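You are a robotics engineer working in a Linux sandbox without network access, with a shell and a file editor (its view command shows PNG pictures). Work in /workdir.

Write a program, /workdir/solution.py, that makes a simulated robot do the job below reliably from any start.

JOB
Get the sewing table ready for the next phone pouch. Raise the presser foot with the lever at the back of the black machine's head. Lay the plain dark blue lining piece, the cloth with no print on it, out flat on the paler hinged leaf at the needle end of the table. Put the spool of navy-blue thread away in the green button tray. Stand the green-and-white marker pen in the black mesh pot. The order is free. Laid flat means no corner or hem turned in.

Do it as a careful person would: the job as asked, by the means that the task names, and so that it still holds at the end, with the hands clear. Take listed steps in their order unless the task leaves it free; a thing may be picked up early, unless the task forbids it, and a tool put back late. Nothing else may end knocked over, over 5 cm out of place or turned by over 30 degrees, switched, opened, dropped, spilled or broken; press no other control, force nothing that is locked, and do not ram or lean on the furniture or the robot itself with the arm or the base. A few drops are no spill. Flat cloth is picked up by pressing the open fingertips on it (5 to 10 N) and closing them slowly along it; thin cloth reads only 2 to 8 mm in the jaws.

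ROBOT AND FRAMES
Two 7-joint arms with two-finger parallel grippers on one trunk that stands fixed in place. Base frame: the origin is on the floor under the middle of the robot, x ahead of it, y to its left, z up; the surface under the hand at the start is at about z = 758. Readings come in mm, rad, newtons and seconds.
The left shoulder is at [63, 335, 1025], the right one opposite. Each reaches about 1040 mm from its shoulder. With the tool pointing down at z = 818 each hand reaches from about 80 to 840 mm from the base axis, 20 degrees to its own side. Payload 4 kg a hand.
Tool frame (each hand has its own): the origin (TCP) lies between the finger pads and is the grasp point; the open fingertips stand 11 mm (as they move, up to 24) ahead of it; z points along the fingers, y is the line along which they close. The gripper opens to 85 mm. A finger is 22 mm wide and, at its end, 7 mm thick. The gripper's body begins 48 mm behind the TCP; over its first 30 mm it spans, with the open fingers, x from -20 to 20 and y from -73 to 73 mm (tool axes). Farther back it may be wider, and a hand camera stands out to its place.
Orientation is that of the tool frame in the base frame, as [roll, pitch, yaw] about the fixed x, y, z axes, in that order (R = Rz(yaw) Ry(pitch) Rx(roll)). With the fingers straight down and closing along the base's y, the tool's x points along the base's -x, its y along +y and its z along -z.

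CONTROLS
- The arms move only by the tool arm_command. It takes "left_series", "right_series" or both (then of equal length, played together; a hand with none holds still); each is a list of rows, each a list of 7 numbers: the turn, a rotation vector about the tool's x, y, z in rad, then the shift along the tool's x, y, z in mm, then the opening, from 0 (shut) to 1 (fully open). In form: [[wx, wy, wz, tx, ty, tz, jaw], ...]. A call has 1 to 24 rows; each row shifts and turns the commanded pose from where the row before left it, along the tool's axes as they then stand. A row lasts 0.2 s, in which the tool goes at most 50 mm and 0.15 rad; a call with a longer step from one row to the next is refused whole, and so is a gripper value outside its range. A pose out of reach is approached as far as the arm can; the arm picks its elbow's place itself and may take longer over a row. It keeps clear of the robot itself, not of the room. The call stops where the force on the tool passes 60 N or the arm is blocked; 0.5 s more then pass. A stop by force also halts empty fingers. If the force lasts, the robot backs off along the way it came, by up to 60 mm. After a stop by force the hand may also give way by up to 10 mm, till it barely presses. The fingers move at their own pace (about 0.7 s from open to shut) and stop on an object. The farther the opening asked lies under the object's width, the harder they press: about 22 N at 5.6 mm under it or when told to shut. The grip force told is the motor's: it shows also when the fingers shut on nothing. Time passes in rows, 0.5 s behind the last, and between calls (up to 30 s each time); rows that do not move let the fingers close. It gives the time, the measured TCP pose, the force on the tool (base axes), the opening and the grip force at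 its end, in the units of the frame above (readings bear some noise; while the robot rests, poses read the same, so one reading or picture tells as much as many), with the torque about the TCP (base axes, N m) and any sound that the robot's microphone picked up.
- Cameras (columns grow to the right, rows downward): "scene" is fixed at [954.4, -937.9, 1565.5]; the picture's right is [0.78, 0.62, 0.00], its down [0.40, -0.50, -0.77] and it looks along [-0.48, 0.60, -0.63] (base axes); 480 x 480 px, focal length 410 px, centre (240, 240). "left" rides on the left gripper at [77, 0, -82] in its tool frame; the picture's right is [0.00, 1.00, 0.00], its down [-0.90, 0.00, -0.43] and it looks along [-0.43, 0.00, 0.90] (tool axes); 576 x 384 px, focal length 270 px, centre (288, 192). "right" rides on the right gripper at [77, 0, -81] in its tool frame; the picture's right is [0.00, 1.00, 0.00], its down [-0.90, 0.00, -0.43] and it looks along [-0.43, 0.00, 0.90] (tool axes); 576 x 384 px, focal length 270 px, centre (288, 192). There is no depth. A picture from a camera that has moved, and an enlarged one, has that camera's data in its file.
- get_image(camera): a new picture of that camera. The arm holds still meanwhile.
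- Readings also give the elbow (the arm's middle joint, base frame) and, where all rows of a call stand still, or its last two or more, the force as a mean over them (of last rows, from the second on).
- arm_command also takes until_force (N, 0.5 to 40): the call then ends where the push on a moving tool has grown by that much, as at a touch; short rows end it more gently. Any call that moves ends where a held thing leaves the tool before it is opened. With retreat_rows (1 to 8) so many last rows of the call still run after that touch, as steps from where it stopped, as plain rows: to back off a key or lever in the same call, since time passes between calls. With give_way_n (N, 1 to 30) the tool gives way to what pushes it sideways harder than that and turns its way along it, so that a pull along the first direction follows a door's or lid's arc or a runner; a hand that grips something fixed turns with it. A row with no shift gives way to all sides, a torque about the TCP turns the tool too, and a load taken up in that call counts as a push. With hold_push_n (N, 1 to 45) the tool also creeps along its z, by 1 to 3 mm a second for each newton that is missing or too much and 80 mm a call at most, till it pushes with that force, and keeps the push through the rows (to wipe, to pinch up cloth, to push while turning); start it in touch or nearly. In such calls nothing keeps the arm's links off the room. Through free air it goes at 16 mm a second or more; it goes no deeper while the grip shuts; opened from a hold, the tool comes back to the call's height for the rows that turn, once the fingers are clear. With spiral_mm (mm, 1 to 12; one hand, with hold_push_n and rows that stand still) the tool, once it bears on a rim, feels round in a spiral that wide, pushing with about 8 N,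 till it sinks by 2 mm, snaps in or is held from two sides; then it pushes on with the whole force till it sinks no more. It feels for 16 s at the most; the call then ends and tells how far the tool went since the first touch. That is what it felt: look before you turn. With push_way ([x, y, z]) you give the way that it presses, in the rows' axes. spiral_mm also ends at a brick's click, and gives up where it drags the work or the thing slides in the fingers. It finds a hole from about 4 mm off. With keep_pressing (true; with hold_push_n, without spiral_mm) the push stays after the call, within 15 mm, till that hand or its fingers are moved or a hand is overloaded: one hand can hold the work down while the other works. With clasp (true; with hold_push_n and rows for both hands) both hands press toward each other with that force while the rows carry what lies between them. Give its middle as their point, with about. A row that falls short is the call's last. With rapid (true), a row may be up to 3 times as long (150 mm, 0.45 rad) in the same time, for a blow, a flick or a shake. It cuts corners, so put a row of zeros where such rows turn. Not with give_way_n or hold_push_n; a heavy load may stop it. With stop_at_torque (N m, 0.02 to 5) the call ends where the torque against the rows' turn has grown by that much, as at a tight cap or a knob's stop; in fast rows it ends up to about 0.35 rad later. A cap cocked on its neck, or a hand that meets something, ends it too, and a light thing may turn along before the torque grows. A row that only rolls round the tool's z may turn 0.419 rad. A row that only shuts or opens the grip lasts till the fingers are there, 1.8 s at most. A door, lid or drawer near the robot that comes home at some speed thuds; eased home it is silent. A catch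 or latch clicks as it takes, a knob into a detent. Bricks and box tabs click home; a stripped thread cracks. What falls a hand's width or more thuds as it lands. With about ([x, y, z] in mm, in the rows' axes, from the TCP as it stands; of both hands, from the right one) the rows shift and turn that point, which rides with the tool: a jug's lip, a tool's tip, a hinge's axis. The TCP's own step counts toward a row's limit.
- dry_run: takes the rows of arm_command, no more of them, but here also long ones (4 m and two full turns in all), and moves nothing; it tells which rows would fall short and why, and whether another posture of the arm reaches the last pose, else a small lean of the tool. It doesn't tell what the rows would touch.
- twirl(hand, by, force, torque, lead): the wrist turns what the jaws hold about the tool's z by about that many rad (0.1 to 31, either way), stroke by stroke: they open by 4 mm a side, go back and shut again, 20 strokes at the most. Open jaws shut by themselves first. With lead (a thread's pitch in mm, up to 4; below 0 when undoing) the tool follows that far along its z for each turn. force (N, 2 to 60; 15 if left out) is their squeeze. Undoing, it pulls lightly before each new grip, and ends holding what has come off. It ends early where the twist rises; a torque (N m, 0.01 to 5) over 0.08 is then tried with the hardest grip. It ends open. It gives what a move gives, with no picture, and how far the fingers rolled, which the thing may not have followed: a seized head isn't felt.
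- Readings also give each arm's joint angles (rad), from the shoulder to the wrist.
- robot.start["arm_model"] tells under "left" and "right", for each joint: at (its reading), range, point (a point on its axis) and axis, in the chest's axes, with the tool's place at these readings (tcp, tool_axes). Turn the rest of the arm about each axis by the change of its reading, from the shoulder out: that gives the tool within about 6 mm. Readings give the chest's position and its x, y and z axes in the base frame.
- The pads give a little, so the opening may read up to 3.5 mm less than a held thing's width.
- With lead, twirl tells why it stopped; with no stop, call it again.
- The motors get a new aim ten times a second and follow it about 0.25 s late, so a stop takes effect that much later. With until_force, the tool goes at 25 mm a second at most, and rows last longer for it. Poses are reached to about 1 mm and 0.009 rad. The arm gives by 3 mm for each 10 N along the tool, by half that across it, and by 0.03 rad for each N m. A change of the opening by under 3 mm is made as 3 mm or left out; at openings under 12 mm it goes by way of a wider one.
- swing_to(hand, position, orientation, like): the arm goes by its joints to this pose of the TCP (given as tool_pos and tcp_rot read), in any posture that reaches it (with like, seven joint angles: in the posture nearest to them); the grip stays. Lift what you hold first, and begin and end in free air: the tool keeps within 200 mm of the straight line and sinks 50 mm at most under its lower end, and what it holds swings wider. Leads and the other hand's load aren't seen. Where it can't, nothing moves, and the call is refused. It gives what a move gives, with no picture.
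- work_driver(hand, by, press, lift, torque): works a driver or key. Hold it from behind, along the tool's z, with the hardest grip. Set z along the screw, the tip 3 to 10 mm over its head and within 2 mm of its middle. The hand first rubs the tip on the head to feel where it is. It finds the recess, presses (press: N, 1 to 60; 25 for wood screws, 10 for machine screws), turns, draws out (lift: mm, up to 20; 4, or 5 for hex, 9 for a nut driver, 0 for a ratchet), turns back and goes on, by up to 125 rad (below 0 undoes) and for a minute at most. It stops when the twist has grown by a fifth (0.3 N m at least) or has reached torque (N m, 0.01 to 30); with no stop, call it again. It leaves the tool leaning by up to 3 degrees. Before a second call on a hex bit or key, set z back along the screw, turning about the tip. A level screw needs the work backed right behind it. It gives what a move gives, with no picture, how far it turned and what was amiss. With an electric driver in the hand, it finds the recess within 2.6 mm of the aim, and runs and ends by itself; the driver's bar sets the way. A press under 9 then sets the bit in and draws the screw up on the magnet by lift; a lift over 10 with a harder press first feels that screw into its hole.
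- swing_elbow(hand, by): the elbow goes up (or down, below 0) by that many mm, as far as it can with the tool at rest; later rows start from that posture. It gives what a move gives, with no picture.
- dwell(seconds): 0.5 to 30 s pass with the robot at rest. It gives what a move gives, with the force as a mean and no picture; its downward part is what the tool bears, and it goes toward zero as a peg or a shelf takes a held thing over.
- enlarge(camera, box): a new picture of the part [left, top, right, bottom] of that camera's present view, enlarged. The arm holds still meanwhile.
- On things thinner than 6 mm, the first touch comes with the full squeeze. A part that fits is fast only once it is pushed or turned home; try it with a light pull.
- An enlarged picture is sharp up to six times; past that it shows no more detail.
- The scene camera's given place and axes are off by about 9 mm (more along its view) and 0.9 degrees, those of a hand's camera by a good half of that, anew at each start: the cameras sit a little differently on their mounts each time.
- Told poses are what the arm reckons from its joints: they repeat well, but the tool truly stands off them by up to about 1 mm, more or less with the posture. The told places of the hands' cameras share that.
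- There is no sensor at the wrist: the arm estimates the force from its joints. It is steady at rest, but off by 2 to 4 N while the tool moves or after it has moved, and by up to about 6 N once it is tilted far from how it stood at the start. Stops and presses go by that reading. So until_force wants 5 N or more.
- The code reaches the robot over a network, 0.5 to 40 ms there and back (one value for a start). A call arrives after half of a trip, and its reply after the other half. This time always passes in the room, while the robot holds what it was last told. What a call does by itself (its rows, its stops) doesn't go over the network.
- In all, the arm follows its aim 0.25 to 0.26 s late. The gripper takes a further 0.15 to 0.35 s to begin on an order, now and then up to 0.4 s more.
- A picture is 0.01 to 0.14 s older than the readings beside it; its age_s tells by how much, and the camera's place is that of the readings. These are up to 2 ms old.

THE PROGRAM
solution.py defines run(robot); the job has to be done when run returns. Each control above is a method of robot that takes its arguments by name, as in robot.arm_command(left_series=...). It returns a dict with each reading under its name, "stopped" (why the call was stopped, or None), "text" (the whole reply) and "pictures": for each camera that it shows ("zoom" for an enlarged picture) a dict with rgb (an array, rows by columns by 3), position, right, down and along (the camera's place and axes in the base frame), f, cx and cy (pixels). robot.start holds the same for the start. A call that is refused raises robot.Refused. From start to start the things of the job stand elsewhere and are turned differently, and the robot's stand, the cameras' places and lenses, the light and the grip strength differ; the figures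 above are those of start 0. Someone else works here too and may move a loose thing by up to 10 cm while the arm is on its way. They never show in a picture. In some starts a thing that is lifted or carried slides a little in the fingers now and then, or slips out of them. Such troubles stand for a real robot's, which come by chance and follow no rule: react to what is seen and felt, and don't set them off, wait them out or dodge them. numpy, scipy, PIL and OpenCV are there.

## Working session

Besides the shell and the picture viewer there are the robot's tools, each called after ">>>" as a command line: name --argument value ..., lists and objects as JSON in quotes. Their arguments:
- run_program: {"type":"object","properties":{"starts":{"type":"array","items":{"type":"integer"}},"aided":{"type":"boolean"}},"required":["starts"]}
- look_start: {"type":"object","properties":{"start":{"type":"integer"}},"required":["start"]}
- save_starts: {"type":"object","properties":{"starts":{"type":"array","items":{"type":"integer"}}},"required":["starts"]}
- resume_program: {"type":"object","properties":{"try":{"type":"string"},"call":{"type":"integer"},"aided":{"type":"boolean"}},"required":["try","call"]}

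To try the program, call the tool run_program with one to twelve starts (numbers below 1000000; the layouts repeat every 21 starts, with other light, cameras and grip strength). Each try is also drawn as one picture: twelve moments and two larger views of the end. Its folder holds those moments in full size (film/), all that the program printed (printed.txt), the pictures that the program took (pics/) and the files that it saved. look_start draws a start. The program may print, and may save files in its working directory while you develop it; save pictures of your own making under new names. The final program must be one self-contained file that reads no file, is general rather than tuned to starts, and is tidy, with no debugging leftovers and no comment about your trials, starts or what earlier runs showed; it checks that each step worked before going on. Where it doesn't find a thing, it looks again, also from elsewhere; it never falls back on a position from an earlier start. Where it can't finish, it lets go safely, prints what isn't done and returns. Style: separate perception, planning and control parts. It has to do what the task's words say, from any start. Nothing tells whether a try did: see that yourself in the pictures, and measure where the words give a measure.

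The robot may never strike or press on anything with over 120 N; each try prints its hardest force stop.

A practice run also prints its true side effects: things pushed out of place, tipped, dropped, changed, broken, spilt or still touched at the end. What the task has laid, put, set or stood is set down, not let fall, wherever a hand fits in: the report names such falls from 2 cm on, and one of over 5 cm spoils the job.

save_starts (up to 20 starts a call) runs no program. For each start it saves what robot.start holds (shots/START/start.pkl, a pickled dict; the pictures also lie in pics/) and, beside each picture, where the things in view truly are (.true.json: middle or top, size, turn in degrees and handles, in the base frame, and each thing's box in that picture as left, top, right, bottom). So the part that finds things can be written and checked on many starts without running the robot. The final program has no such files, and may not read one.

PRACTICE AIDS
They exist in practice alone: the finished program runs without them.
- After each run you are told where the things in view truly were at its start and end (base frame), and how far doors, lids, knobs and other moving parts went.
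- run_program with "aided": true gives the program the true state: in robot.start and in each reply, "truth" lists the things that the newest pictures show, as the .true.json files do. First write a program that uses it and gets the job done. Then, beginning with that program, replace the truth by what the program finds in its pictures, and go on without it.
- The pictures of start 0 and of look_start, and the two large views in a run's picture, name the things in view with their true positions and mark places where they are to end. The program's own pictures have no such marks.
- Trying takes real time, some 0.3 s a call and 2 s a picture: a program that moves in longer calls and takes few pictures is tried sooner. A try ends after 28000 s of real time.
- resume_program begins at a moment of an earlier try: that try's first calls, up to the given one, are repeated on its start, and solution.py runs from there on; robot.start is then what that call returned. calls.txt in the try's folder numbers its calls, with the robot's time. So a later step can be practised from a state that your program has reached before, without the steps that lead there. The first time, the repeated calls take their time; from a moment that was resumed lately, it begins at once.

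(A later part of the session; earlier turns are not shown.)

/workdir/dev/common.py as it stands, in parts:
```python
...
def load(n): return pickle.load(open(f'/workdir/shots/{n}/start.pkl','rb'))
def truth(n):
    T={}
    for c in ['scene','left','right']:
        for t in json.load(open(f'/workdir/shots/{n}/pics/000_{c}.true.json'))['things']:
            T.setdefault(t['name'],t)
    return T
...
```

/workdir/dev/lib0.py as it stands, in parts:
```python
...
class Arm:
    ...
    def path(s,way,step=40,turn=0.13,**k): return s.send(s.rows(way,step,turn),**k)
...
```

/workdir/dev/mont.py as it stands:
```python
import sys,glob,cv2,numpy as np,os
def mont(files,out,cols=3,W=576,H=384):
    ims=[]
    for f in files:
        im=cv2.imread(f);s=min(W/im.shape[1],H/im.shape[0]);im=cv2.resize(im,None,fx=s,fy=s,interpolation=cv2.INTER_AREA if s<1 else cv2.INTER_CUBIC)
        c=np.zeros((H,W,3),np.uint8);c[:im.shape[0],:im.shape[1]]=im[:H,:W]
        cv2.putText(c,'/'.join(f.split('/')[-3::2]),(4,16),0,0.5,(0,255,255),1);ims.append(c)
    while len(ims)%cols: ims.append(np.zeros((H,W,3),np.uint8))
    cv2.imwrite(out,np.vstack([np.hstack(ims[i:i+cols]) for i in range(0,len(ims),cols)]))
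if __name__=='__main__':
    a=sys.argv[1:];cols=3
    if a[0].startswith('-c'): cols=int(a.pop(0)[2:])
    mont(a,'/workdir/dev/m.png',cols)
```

```bash
cd /workdir/dev; ls . ../runs; python3 mont.py -c4 $(ls ../runs/008_start4/pics/*.png | tail -n +4)
```

```text
.:
common.py
e1.py
e2.py
e3.py
e4.py
e5.py
h_left.png
h_right.png
kin.py
lib0.py
m.png
mont.py
sc0.png
sc18.png
sc9.png

../runs:
003_start0
004_start0
005_start0
006_start0
006_start3
007_start1
008_start0
008_start11
008_start14
008_start3
008_start4
008_start6
```

View /workdir/dev/m.png

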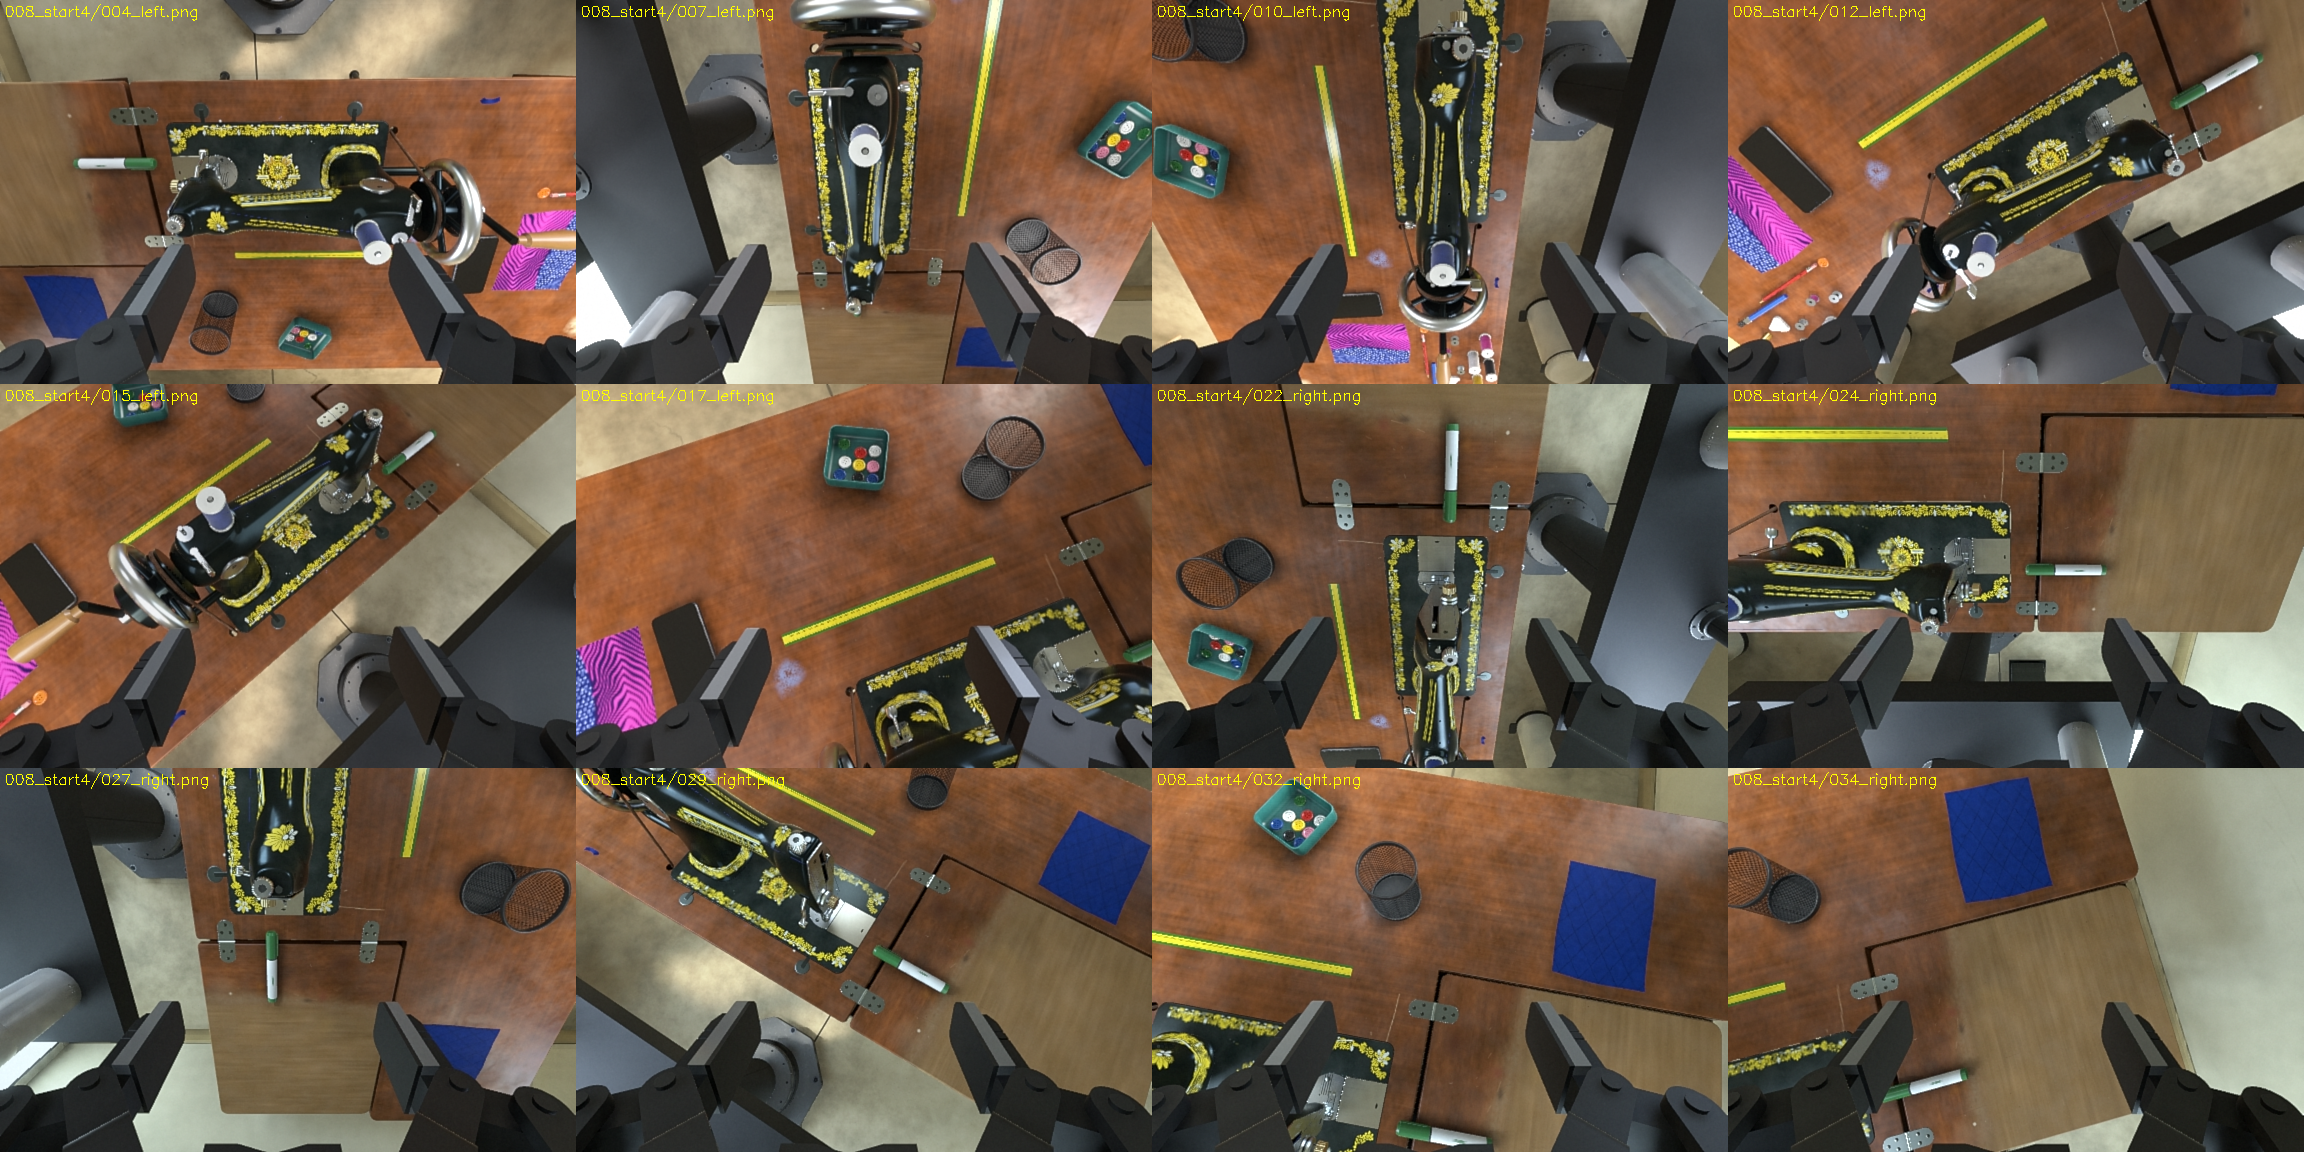

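```bash
cd /workdir; ls; ls dev runs; cat dev/lib0.py; cat dev/common.py; cat dev/kin.py
```

```text
dev
pics
runs
shots
solution.py
start0
dev:
common.py
e1.py
e2.py
e3.py
e4.py
e5.py
h_left.png
h_right.png
kin.py
lib0.py
m.png
mont.py
sc0.png
sc18.png
sc9.png

runs:
003_start0
004_start0
005_start0
006_start0
006_start3
007_start1
008_start0
008_start11
008_start14
008_start3
008_start4
008_start6
import pickle, math
import numpy as np, cv2
from scipy.spatial.transform import Rotation as Rot
np.set_printoptions(precision=3,suppress=True,linewidth=200)
DOWN=np.array([[-1.,0,0],[0,1,0],[0,0,-1]])
def Rz(d): return Rot.from_euler('z',d,degrees=True).as_matrix()
def Ry(d): return Rot.from_euler('y',d,degrees=True).as_matrix()
def Rx(d): return Rot.from_euler('x',d,degrees=True).as_matrix()
def ori(head,tilt,roll=0):
    "fingers lean by tilt toward heading; roll about tool z"
    return Rz(head)@Ry(-tilt)@DOWN@Rz(roll)
class Arm:
    def __init__(s,robot,hand):
        s.r=robot;s.h=hand;s.last=robot.start;s.jaw=min(1,s.last[hand+'_width']/85)
    @property
    def p(s): return np.array(s.last[s.h+'_tool_pos'],float)
    @property
    def R(s): return Rot.from_euler('xyz',s.last[s.h+'_tcp_rot']).as_matrix()
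    @property
    def F(s): return np.array(s.last[s.h+'_wrist_force'])
    @property
    def w(s): return s.last[s.h+'_width']
    @property
    def q(s): return np.array(s.last[s.h+'_joint angles'])
    def show(s,tag=''):
        print(tag,s.h,'t',s.last['clock'],'p',s.p,'z',s.R[:,2],'F',s.F,'w',s.w,'g',s.last[s.h+'_finger_force'],'q',s.q,'stop',s.last['stopped'],flush=True)
    def rows(s,way,step=40,turn=0.13):
        p,R=s.p,s.R;out=[]
        for P,Q in way:
            P=np.array(P,float);Q=R if Q is None else Q
            rv=Rot.from_matrix(R.T@Q).as_rotvec()
            n=max(1,int(math.ceil(max(np.linalg.norm(P-p)/step,np.linalg.norm(rv)/turn))))
            d=(P-p)/n;dR=Rot.from_rotvec(rv/n).as_matrix()
            for i in range(n):
                out.append([*map(float,rv/n),*map(float,R.T@d),s.jaw]);R=R@dR
            p=P
        return out
    def send(s,rows,**k):
        for i in range(0,len(rows),24):
            s.last=s.r.arm_command(**{s.h+'_series':rows[i:i+24]},**k)
            if s.last['stopped']: break
        return s.last
    def go(s,P,Q=None,step=40,turn=0.13,**k): return s.send(s.rows([(P,Q)],step,turn),**k)
    def path(s,way,step=40,turn=0.13,**k): return s.send(s.rows(way,step,turn),**k)
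    def grip(s,mm,n=1,**k):
        a=s.jaw;s.jaw=float(np.clip(mm/85,0,1))
        return s.send([[0,0,0,0,0,0,a+(s.jaw-a)*(i+1)/n] for i in range(n)],**k)
    def swing(s,P,Q,like=None):
        k={} if like is None else {'like':[float(x) for x in like]}
        s.last=s.r.swing_to(hand=s.h,position=[float(x) for x in P],orientation=[float(x) for x in Rot.from_matrix(Q).as_euler('xyz')],**k)
    def pic(s):
        s.seen=s.r.get_image(camera=s.h);return s.seen['pictures'][s.h]
def tr(reply):
    return {t['name']:t for t in reply['truth']}
import pickle, json, numpy as np, cv2, glob
def load(n): return pickle.load(open(f'/workdir/shots/{n}/start.pkl','rb'))
def truth(n):
    T={}
    for c in ['scene','left','right']:
        for t in json.load(open(f'/workdir/shots/{n}/pics/000_{c}.true.json'))['things']:
            T.setdefault(t['name'],t)
    return T
def save(name,rgb): cv2.imwrite(name,cv2.cvtColor(np.ascontiguousarray(rgb),cv2.COLOR_RGB2BGR))
import numpy as np
from scipy.spatial.transform import Rotation as Rot
class Kin:
    def __init__(s,start,hand):
        m=start['arm_model'][hand]
        C=np.array(start['chest axes']).T; c=np.array(start['chest position'])
        s.at=np.array(m['at']); s.rng=np.array(m['range'])
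        s.pt=np.array(m['point'])@C.T+c; s.ax=np.array(m['axis'])@C.T
        s.ax/=np.linalg.norm(s.ax,axis=1)[:,None]
        s.tcp=C@np.array(m['tcp'])+c; s.R=C@np.array(m['tool_axes']).T
    def fk(s,q):
        R=np.eye(3); t=np.zeros(3); P=[];A=[]
        for p,a,d in zip(s.pt,s.ax,q-s.at):
            P.append(R@p+t);A.append(R@a)
            Q=Rot.from_rotvec(a*d).as_matrix()
            t=t+R@(p-Q@p); R=R@Q
        return R@s.tcp+t,R@s.R,np.array(P),np.array(A)
    def ik(s,p,R,q,n=150):
        q=np.array(q,float)
        for i in range(n):
            t,Q,P,A=s.fk(q)
            e=np.r_[(p-t)/300,Rot.from_matrix(R@Q.T).as_rotvec()]
            if np.linalg.norm(e)<1e-4: break
            J=np.vstack([np.cross(A,t-P).T/300,A.T])
            dq=J.T@np.linalg.solve(J@J.T+0.003*np.eye(6),e)
            dq*=min(1,0.3/np.abs(dq).max())
            q=np.clip(q+dq,s.rng[:,0]+.03,s.rng[:,1]-.03)
        return q,np.linalg.norm(e[:3])*300,np.linalg.norm(e[3:])
```

```bash
cd /workdir; cat dev/e5.py; cat dev/mont.py; python3 -c "
import sys; sys.path.insert(0,'dev')
from common import *
s=load(0); print(s.keys()); import pprint; pprint.pprint(s['arm_model'],width=200,compact=True); print({k:(v if k!='rgb' else v.shape) for k,v in s['pictures']['left'].items()})
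import cv2, scipy, numpy; print(cv2.__version__, scipy.__version__, numpy.__version__)"; nproc; free -g
```

```text
def look(T,R,d,row=150):
    c=np.array([77,0,-81.]);al=np.array([-.431,0,.902]);dn=np.array([-.902,0,-.431])
    ray=al+dn*(row-192)/270;ray/=np.linalg.norm(ray)
    return np.array(T)-R@ray*d-R@c
def run(robot):
    L,R=Arm(robot,'left'),Arm(robot,'right')
    T=tr(robot.start);M=np.array(T['navy thread spool']['centre'])*[1,1,0]+[0,-68,758]
    out=[]
    def shot(A,t,O,d,like):
        p=look(M+t,O,d)
        try: A.swing(p,O,like=like)
        except robot.Refused as e: print('refused',e);return
        A.show();pic=A.pic();out.append((A.h,pic,A.p,A.R,A.seen['truth']))
    R.swing([380,-600,1150],ori(-30,10,90),like=[-0.5,0.2,0,1.5,0,1.2,-1.5]);R.show()
    shot(L,[-40,-20,0],ori(0,0,0),470,[0.6,0.3,0,1.3,0,1.5,2.4])
    shot(L,[0,0,0],ori(-90,0,0)@Ry(0),470,[0.6,0.3,0,1.3,0,1.5,-2.2])
    shot(L,[0,0,0],ori(90,0,0),470,[0.6,0.3,0,1.3,0,1.5,0.9])
    shot(L,[40,0,0],ori(-30,5,180),470,[0.6,0.3,0,1.3,0,1.5,0])
    shot(L,[0,-30,0],ori(-40,40,180),500,[0.6,0,0,1.8,0,0.8,0])
    shot(L,[300,50,0],ori(-20,35,180),450,[0.6,0.3,0,1.3,0,0.8,0])
    L.swing([380,450,1150],ori(20,10,180),like=[-0.3,0.2,0,1.5,0,1.2,0]);L.show()
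    shot(R,[0,-230,0],ori(90,0,0),450,[0,0.3,0,1.3,0,1.5,-1.5])
    shot(R,[40,-230,0],ori(0,5,180),450,[0,0.3,0,1.3,0,1.5,0])
    shot(R,[0,-230,0],ori(-90,0,0),450,[0,0.3,0,1.3,0,1.5,1.5])
    shot(R,[20,-200,0],ori(30,40,180),480,[0,0,0,1.8,0,0.8,0])
    shot(R,[300,-250,0],ori(10,35,180),450,[0,0.3,0,1.3,0,0.8,0])
    shot(R,[200,-520,0],ori(-15,30,180),450,[0,0.3,0,1.3,0,0.8,0])
    pickle.dump((robot.start,out),open('views.pkl','wb'))
    if abs(M[0]-450)<1 and abs(M[1])<1:
        r=robot.dry_run(right_series=[[0,0,0,0,0,-50,1],[0,0,0,0,0,900,1]]);print(r)
        r=robot.dry_run(right_series=[[0,0,0,0,0,-50,1],[0,0,3,0,0,0,1],[0,0,3,0,0,0,1]]);print(r)
        r=robot.dry_run(right_series=[[0,0,0,0,0,-50,1]]);print(r)
        R.swing([500,-350,1050],ori(0,0,180));R.show()
        O=ori(-90,115,180);L.swing(look([500,-350,1150],O,400,170),O);L.show();L.pic()
        R.go(R.p,ori(90,0,180));L.pic()
        R.grip(20);L.pic()
import sys,glob,cv2,numpy as np,os
def mont(files,out,cols=3,W=576,H=384):
    ims=[]
    for f in files:
        im=cv2.imread(f);s=min(W/im.shape[1],H/im.shape[0]);im=cv2.resize(im,None,fx=s,fy=s,interpolation=cv2.INTER_AREA if s<1 else cv2.INTER_CUBIC)
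        c=np.zeros((H,W,3),np.uint8);c[:im.shape[0],:im.shape[1]]=im[:H,:W]
        cv2.putText(c,'/'.join(f.split('/')[-3::2]),(4,16),0,0.5,(0,255,255),1);ims.append(c)
    while len(ims)%cols: ims.append(np.zeros((H,W,3),np.uint8))
    cv2.imwrite(out,np.vstack([np.hstack(ims[i:i+cols]) for i in range(0,len(ims),cols)]))
if __name__=='__main__':
    a=sys.argv[1:];cols=3
    if a[0].startswith('-c'): cols=int(a.pop(0)[2:])
    mont(a,'/workdir/dev/m.png',cols)
dict_keys(['stopped', 'text', 'clock', 'left_tool_pos', 'left_tcp_rot', 'left_wrist_force', 'left_moment', 'left_width', 'left_finger_force', 'left_joint angles', 'left_elbow', 'right_tool_pos', 'right_tcp_rot', 'right_wrist_force', 'right_moment', 'right_width', 'right_finger_force', 'right_joint angles', 'right_elbow', 'chest position', 'chest axes', 'pictures', 'arm_model'])
{'left': {'at': [0.53669, 0.48241, -0.22061, 0.91996, 0.10315, 1.7476, 2.42705],
          'axis': [[0.0, 0.0, -1.0], [0.5113, 0.8594, 0.0], [0.3987, -0.2372, 0.8859], [0.6655, 0.7395, -0.1015], [0.7436, -0.6449, 0.1765], [0.6552, 0.7554, -0.0001], [0.0004, -0.0005, -1.0]],
          'point': [[60.0, 330.0, -128.4], [62.8, 334.6, 0.0], [149.9, 290.2, 186.4], [229.5, 235.6, 373.4], [380.3, 96.4, 410.8], [458.9, 28.0, 429.5], [458.9, 27.8, 262.1]],
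          'range': [[-3.05433, 3.05433], [-2.19911, 2.19911], [-3.05433, 3.05433], [0.03491, 2.53073], [-3.05433, 3.05433], [-2.04204, 2.04204], [-3.05433, 3.05433]],
          'slides': [False, False, False, False, False, False, False],
          'tcp': [458.9, 27.7, 120.0],
          'tool_axes': [[-1.0, 0.0, -0.0004], [0.0, 1.0, -0.0005], [0.0004, -0.0005, -1.0]]},
 'right': {'at': [0.0747, 0.12671, 0.63652, 1.42716, -0.0754, 1.61216, -2.58501],
           'axis': [[0.0, 0.0, 1.0], [-0.0746, 0.9972, 0.0], [-0.1261, -0.0094, -0.992], [0.528, 0.8459, -0.0752], [-0.8492, 0.5264, -0.0414], [0.5269, 0.8499, 0.0001], [-0.0001, 0.0, 1.0]],
           'point': [[60.0, -330.0, -128.4], [60.4, -335.4, 0.0], [87.4, -339.7, 208.7], [117.3, -332.4, 416.9], [297.7, -436.7, 425.1], [387.7, -492.3, 429.4], [387.8, -492.2, 262.0]],
           'range': [[-3.05433, 3.05433], [-2.19911, 2.19911], [-3.05433, 3.05433], [0.03491, 2.53073], [-3.05433, 3.05433], [-2.04204, 2.04204], [-3.05433, 3.05433]],
           'slides': [False, False, False, False, False, False, False],
           'tcp': [387.9, -492.2, 119.9],
           'tool_axes': [[-1.0, -0.0017, -0.0001], [-0.0017, 1.0, 0.0], [0.0001, 0.0, -1.0]]}}
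{'position': array([ 382. ,   27.3, 1225.3]), 'right': array([ 9.0e-04,  1.0e+00, -1.2e-03]), 'down': array([ 9.024e-01, -3.000e-04,  4.309e-01]), 'along': array([ 0.4309, -0.0015, -0.9024]), 'f': 269.7, 'cx': 288.0, 'cy': 192.0, 'age_s': 0.034, 'rgb': (384, 576, 3)}
4.12.0 1.16.1 2.3.5
2
               total        used        free      shared  buff/cache   available
Mem:               3           0           3           0           0           3
Swap:              0           0           0
```

View /workdir/start0/pics/000_scene.png

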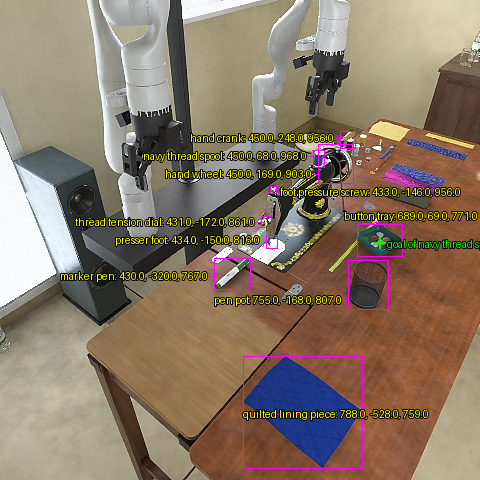

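```bash
cd /workdir; ls runs/008_start0/pics | head -40; python3 dev/mont.py -c3 runs/008_start3/pics/*.png; python3 -c "
import sys; sys.path.insert(0,'dev')
from common import *
for k,v in truth(0).items(): print(k,{a:b for a,b in v.items() if a not in('name','box')})"
```

```text
000_left.json
000_left.png
000_right.json
000_right.png
000_scene.json
000_scene.png
004_left.json
004_left.png
007_left.json
007_left.png
010_left.json
010_left.png
012_left.json
012_left.png
015_left.json
015_left.png
017_left.json
017_left.png
022_right.json
022_right.png
024_right.json
024_right.png
027_right.json
027_right.png
029_right.json
029_right.png
032_right.json
032_right.png
034_right.json
034_right.png
presser foot lever {'centre': [399.0, -147.0, 839.0], 'handles': [[393.0, -147.0, 826.0]], 'moves': 'turns', 'axis': [0.0, 1.0, 0.0], 'pivot': [415.0, -147.0, 872.0], 'now': -0.0, 'shut_open': [0.0, 80.0]}
quilted lining piece {'centre': [788.0, -528.0, 759.0], 'corners': [[687.0, -598.0, 759.0], [884.0, -609.0, 758.0], [892.0, -461.0, 758.0], [694.0, -450.0, 759.0]], 'top_z': 760.0, 'own_corners': [[884.0, -609.0, 758.0], [892.0, -461.0, 758.0], [694.0, -450.0, 759.0], [687.0, -598.0, 759.0]], 'lies_open': 1.0}
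table leaf top {'top': [480.0, -550.0, 758.0], 'size': [300.0, 320.0], 'yaw': 90.0}
navy thread spool {'centre': [450.0, 68.0, 968.0], 'size': [28.0, 28.0, 43.0], 'yaw': 90.0, 'tilt': 0, 'foot_top_z': [947.0, 990.0]}
button tray {'centre': [689.0, 69.0, 771.0], 'size': [100.0, 100.0, 26.0], 'yaw': 161.0, 'tilt': 0, 'foot_top_z': [758.0, 784.0]}
marker pen {'centre': [430.0, -320.0, 767.0], 'size': [135.0, 20.0, 18.0], 'yaw': 90.0, 'tilt': 0, 'foot_top_z': [758.0, 776.0]}
pen pot {'centre': [755.0, -168.0, 807.0], 'size': [80.0, 80.0, 98.0], 'yaw': -149.0, 'tilt': 0, 'foot_top_z': [758.0, 856.0]}
winder spindle {'centre': [462.0, 108.0, 950.0], 'moves': 'turns', 'axis': [0.0, 0.0, 1.0], 'pivot': [462.0, 108.0, 946.0], 'now': 0.0, 'shut_open': [0.0, 360.0]}
bobbin winder lever {'centre': [419.0, 112.0, 954.0], 'handles': [[409.0, 112.0, 960.0]], 'moves': 'turns', 'axis': [0.0, 0.0, 1.0], 'pivot': [436.0, 112.0, 950.0], 'now': 0.0, 'shut_open': [0.0, 50.0]}
foot pressure screw {'centre': [433.0, -146.0, 956.0], 'handles': [[433.0, -146.0, 959.0]], 'moves': 'turns', 'axis': [0.0, 0.0, -1.0], 'pivot': [433.0, -146.0, 950.0], 'now': 0.0, 'shut_open': [-180.0, 180.0]}
hand wheel {'centre': [450.0, 169.0, 903.0], 'handles': [[450.0, 176.0, 963.0]], 'moves': 'turns', 'axis': [0.0, 1.0, 0.0], 'pivot': [450.0, 157.0, 903.0], 'now': -0.0, 'shut_open': [0.0, 360.0]}
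hand crank {'centre': [450.0, 248.0, 956.0], 'handles': [[450.0, 265.0, 968.0]], 'moves': 'turns', 'axis': [0.0, -1.0, 0.0], 'pivot': [450.0, 220.0, 903.0], 'now': -0.0, 'shut_open': [0.0, 360.0]}
thread take-up lever {'centre': [450.0, -163.0, 920.0], 'moves': 'slides', 'axis': [0.0, 0.0, 1.0], 'now': -0.0, 'shut_open': [-35.0, 12.0]}
needle bar {'centre': [446.0, -149.0, 865.0], 'moves': 'slides', 'axis': [0.0, 0.0, -1.0], 'now': 7.7, 'shut_open': [-3.0, 29.0]}
thread tension dial {'centre': [431.0, -172.0, 861.0], 'handles': [[431.0, -181.0, 861.0]], 'moves': 'turns', 'axis': [0.0, 1.0, 0.0], 'pivot': [431.0, -170.0, 861.0], 'now': 0.0, 'shut_open': [-120.0, 120.0]}
presser foot {'centre': [434.0, -150.0, 816.0], 'moves': 'slides', 'axis': [0.0, 0.0, 1.0], 'now': -0.0, 'shut_open': [0.0, 10.0]}
```

View /workdir/dev/m.png

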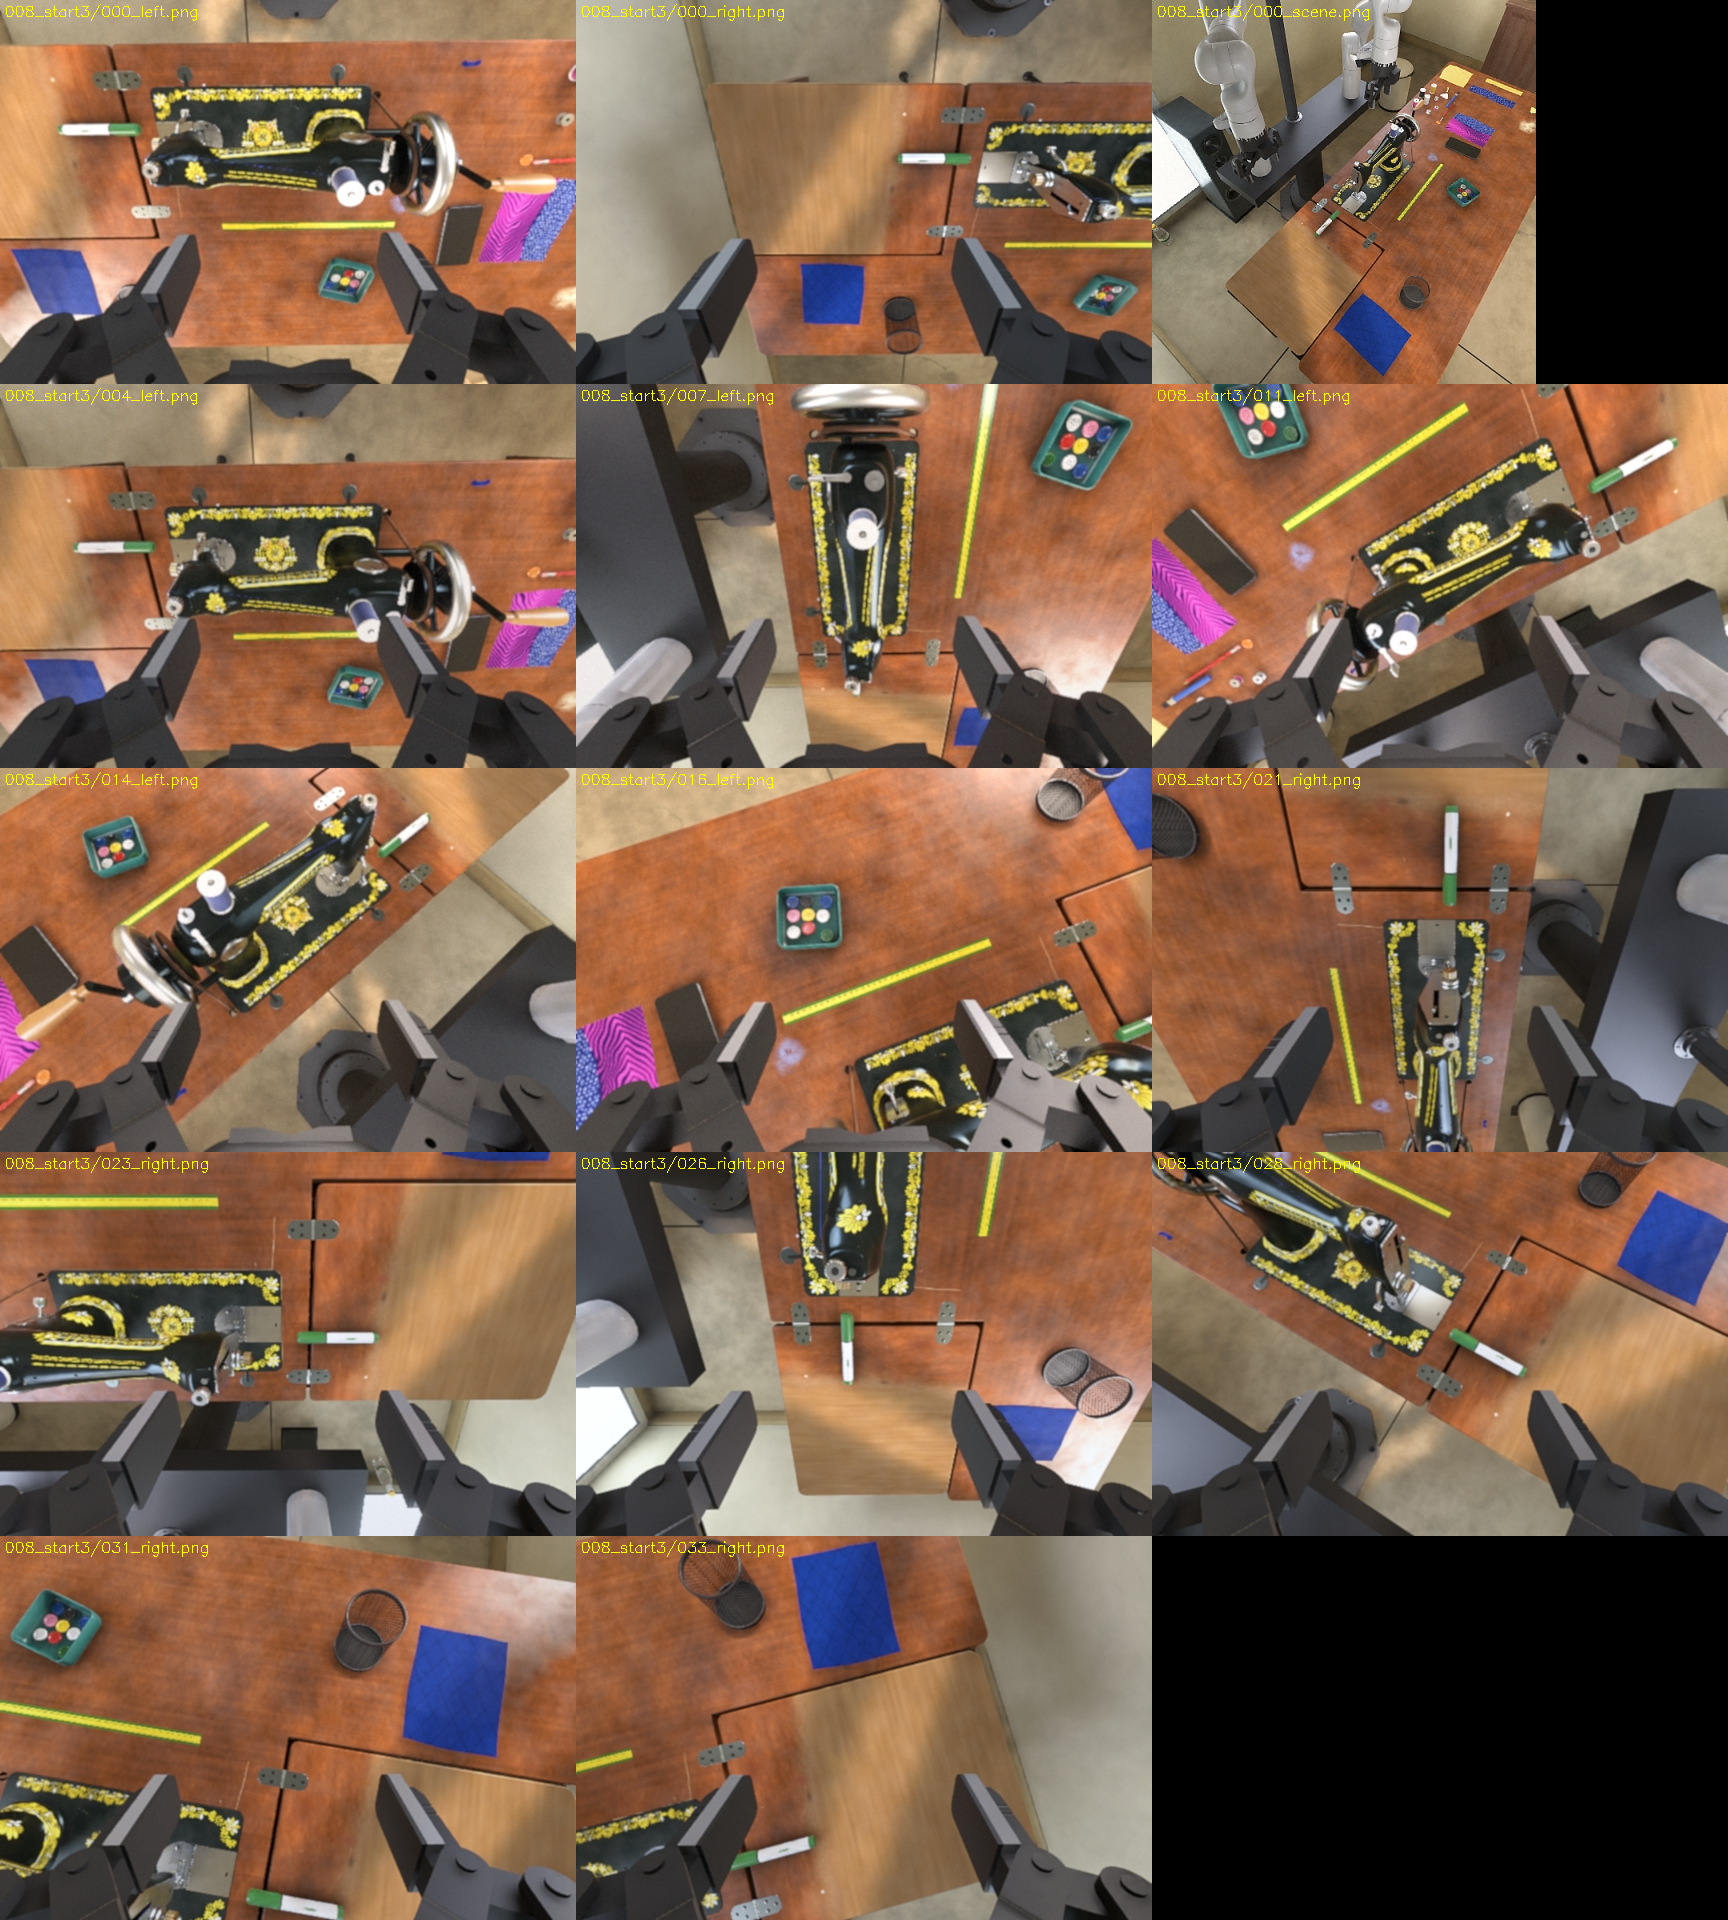

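```bash
cd /workdir; python3 -c "
import sys; sys.path.insert(0,'dev')
from common import *
for n in range(21):
    T=truth(n)
    def c(k,f='centre'):
        return [int(x) for x in T[k][f][:2]] if k in T else None
    sp=c('navy thread spool')
    cl=T.get('quilted lining piece',{})
    co=np.array(cl['own_corners'])[:,:2] if cl else None
    yaw=np.degrees(np.arctan2(*(co[0]-co[3])[::-1])) if cl else None
    print(n,'spool',sp,'pen',c('marker pen'),T.get('marker pen',{}).get('yaw'),'cloth',c('quilted lining piece'),None if yaw is None else round(yaw),cl.get('lies_open'),'leaf',c('table leaf top','top'),'tray',c('button tray'),'pot',c('pen pot'))
"
```

```text
0 spool [450, 68] pen [430, -320] 90.0 cloth [788, -528] -3 1.0 leaf [480, -550] tray [689, 69] pot [755, -168]
1 spool [450, 68] pen [430, -320] 90.0 cloth [788, -528] -3 1.0 leaf [480, -550] tray [843, -107] pot [848, -331]
2 spool [450, 68] pen [430, -320] 90.0 cloth [788, -528] -3 1.0 leaf [480, -550] tray [859, 61] pot [769, -292]
3 spool [500, 18] pen [480, -370] 90.0 cloth [838, -578] -3 1.0 leaf [530, -600] tray [826, 82] pot [880, -411]
4 spool [500, 118] pen [480, -270] 90.0 cloth [838, -478] -3 1.0 leaf [530, -500] tray [927, 64] pot [821, -130]
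5 spool [500, 118] pen [480, -270] 90.0 cloth [838, -479] -3 1.0 leaf [530, -500] tray [852, -81] pot [796, -224]
6 spool [500, 18] pen [480, -370] 90.0 cloth [838, -579] -3 1.0 leaf [530, -600] tray [803, -131] pot [924, -193]
7 spool [500, 18] pen [480, -370] 90.0 cloth [838, -578] -3 1.0 leaf [530, -600] tray [789, 31] pot [672, -219]
8 spool [500, 18] pen [480, -370] 90.0 cloth [838, -578] -3 1.0 leaf [530, -600] tray [792, 71] pot [811, -224]
9 spool [500, 118] pen [480, -270] 90.0 cloth [838, -478] -3 1.0 leaf [530, -500] tray [828, 151] pot [832, -174]
10 spool [450, 68] pen [430, -320] 90.0 cloth [788, -529] -3 1.0 leaf [480, -550] tray [712, 2] pot [806, -394]
11 spool [450, 118] pen [430, -270] 90.0 cloth [788, -478] -3 1.0 leaf [480, -500] tray [857, 17] pot [795, -157]
12 spool [500, 18] pen [480, -370] 90.0 cloth [838, -578] -3 1.0 leaf [530, -600] tray [725, -241] pot [850, -347]
13 spool [500, 118] pen [480, -270] 90.0 cloth [838, -478] -3 1.0 leaf [530, -500] tray [877, 64] pot [823, -265]
14 spool [400, 68] pen [380, -320] 90.0 cloth [738, -529] -3 1.0 leaf [430, -550] tray [766, -135] pot [550, -34]
15 spool [500, 18] pen [480, -370] 90.0 cloth [838, -578] -3 1.0 leaf [530, -600] tray [783, -95] pot [944, -279]
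16 spool [500, 118] pen [480, -270] 90.0 cloth [838, -478] -3 1.0 leaf [530, -500] tray [816, 183] pot [685, -101]
17 spool [500, 18] pen [480, -370] 90.0 cloth [838, -578] -3 1.0 leaf [530, -600] tray [766, -97] pot [893, -305]
18 spool [450, 68] pen [430, -320] 90.0 cloth [788, -528] -3 1.0 leaf [480, -550] tray [891, 29] pot [740, -249]
19 spool [500, 118] pen [480, -270] 90.0 cloth [838, -478] -3 1.0 leaf [530, -500] tray [856, 66] pot [818, -310]
20 spool [450, 18] pen [430, -370] 90.0 cloth [788, -579] -3 1.0 leaf [480, -600] tray [802, -208] pot [806, -392]
```

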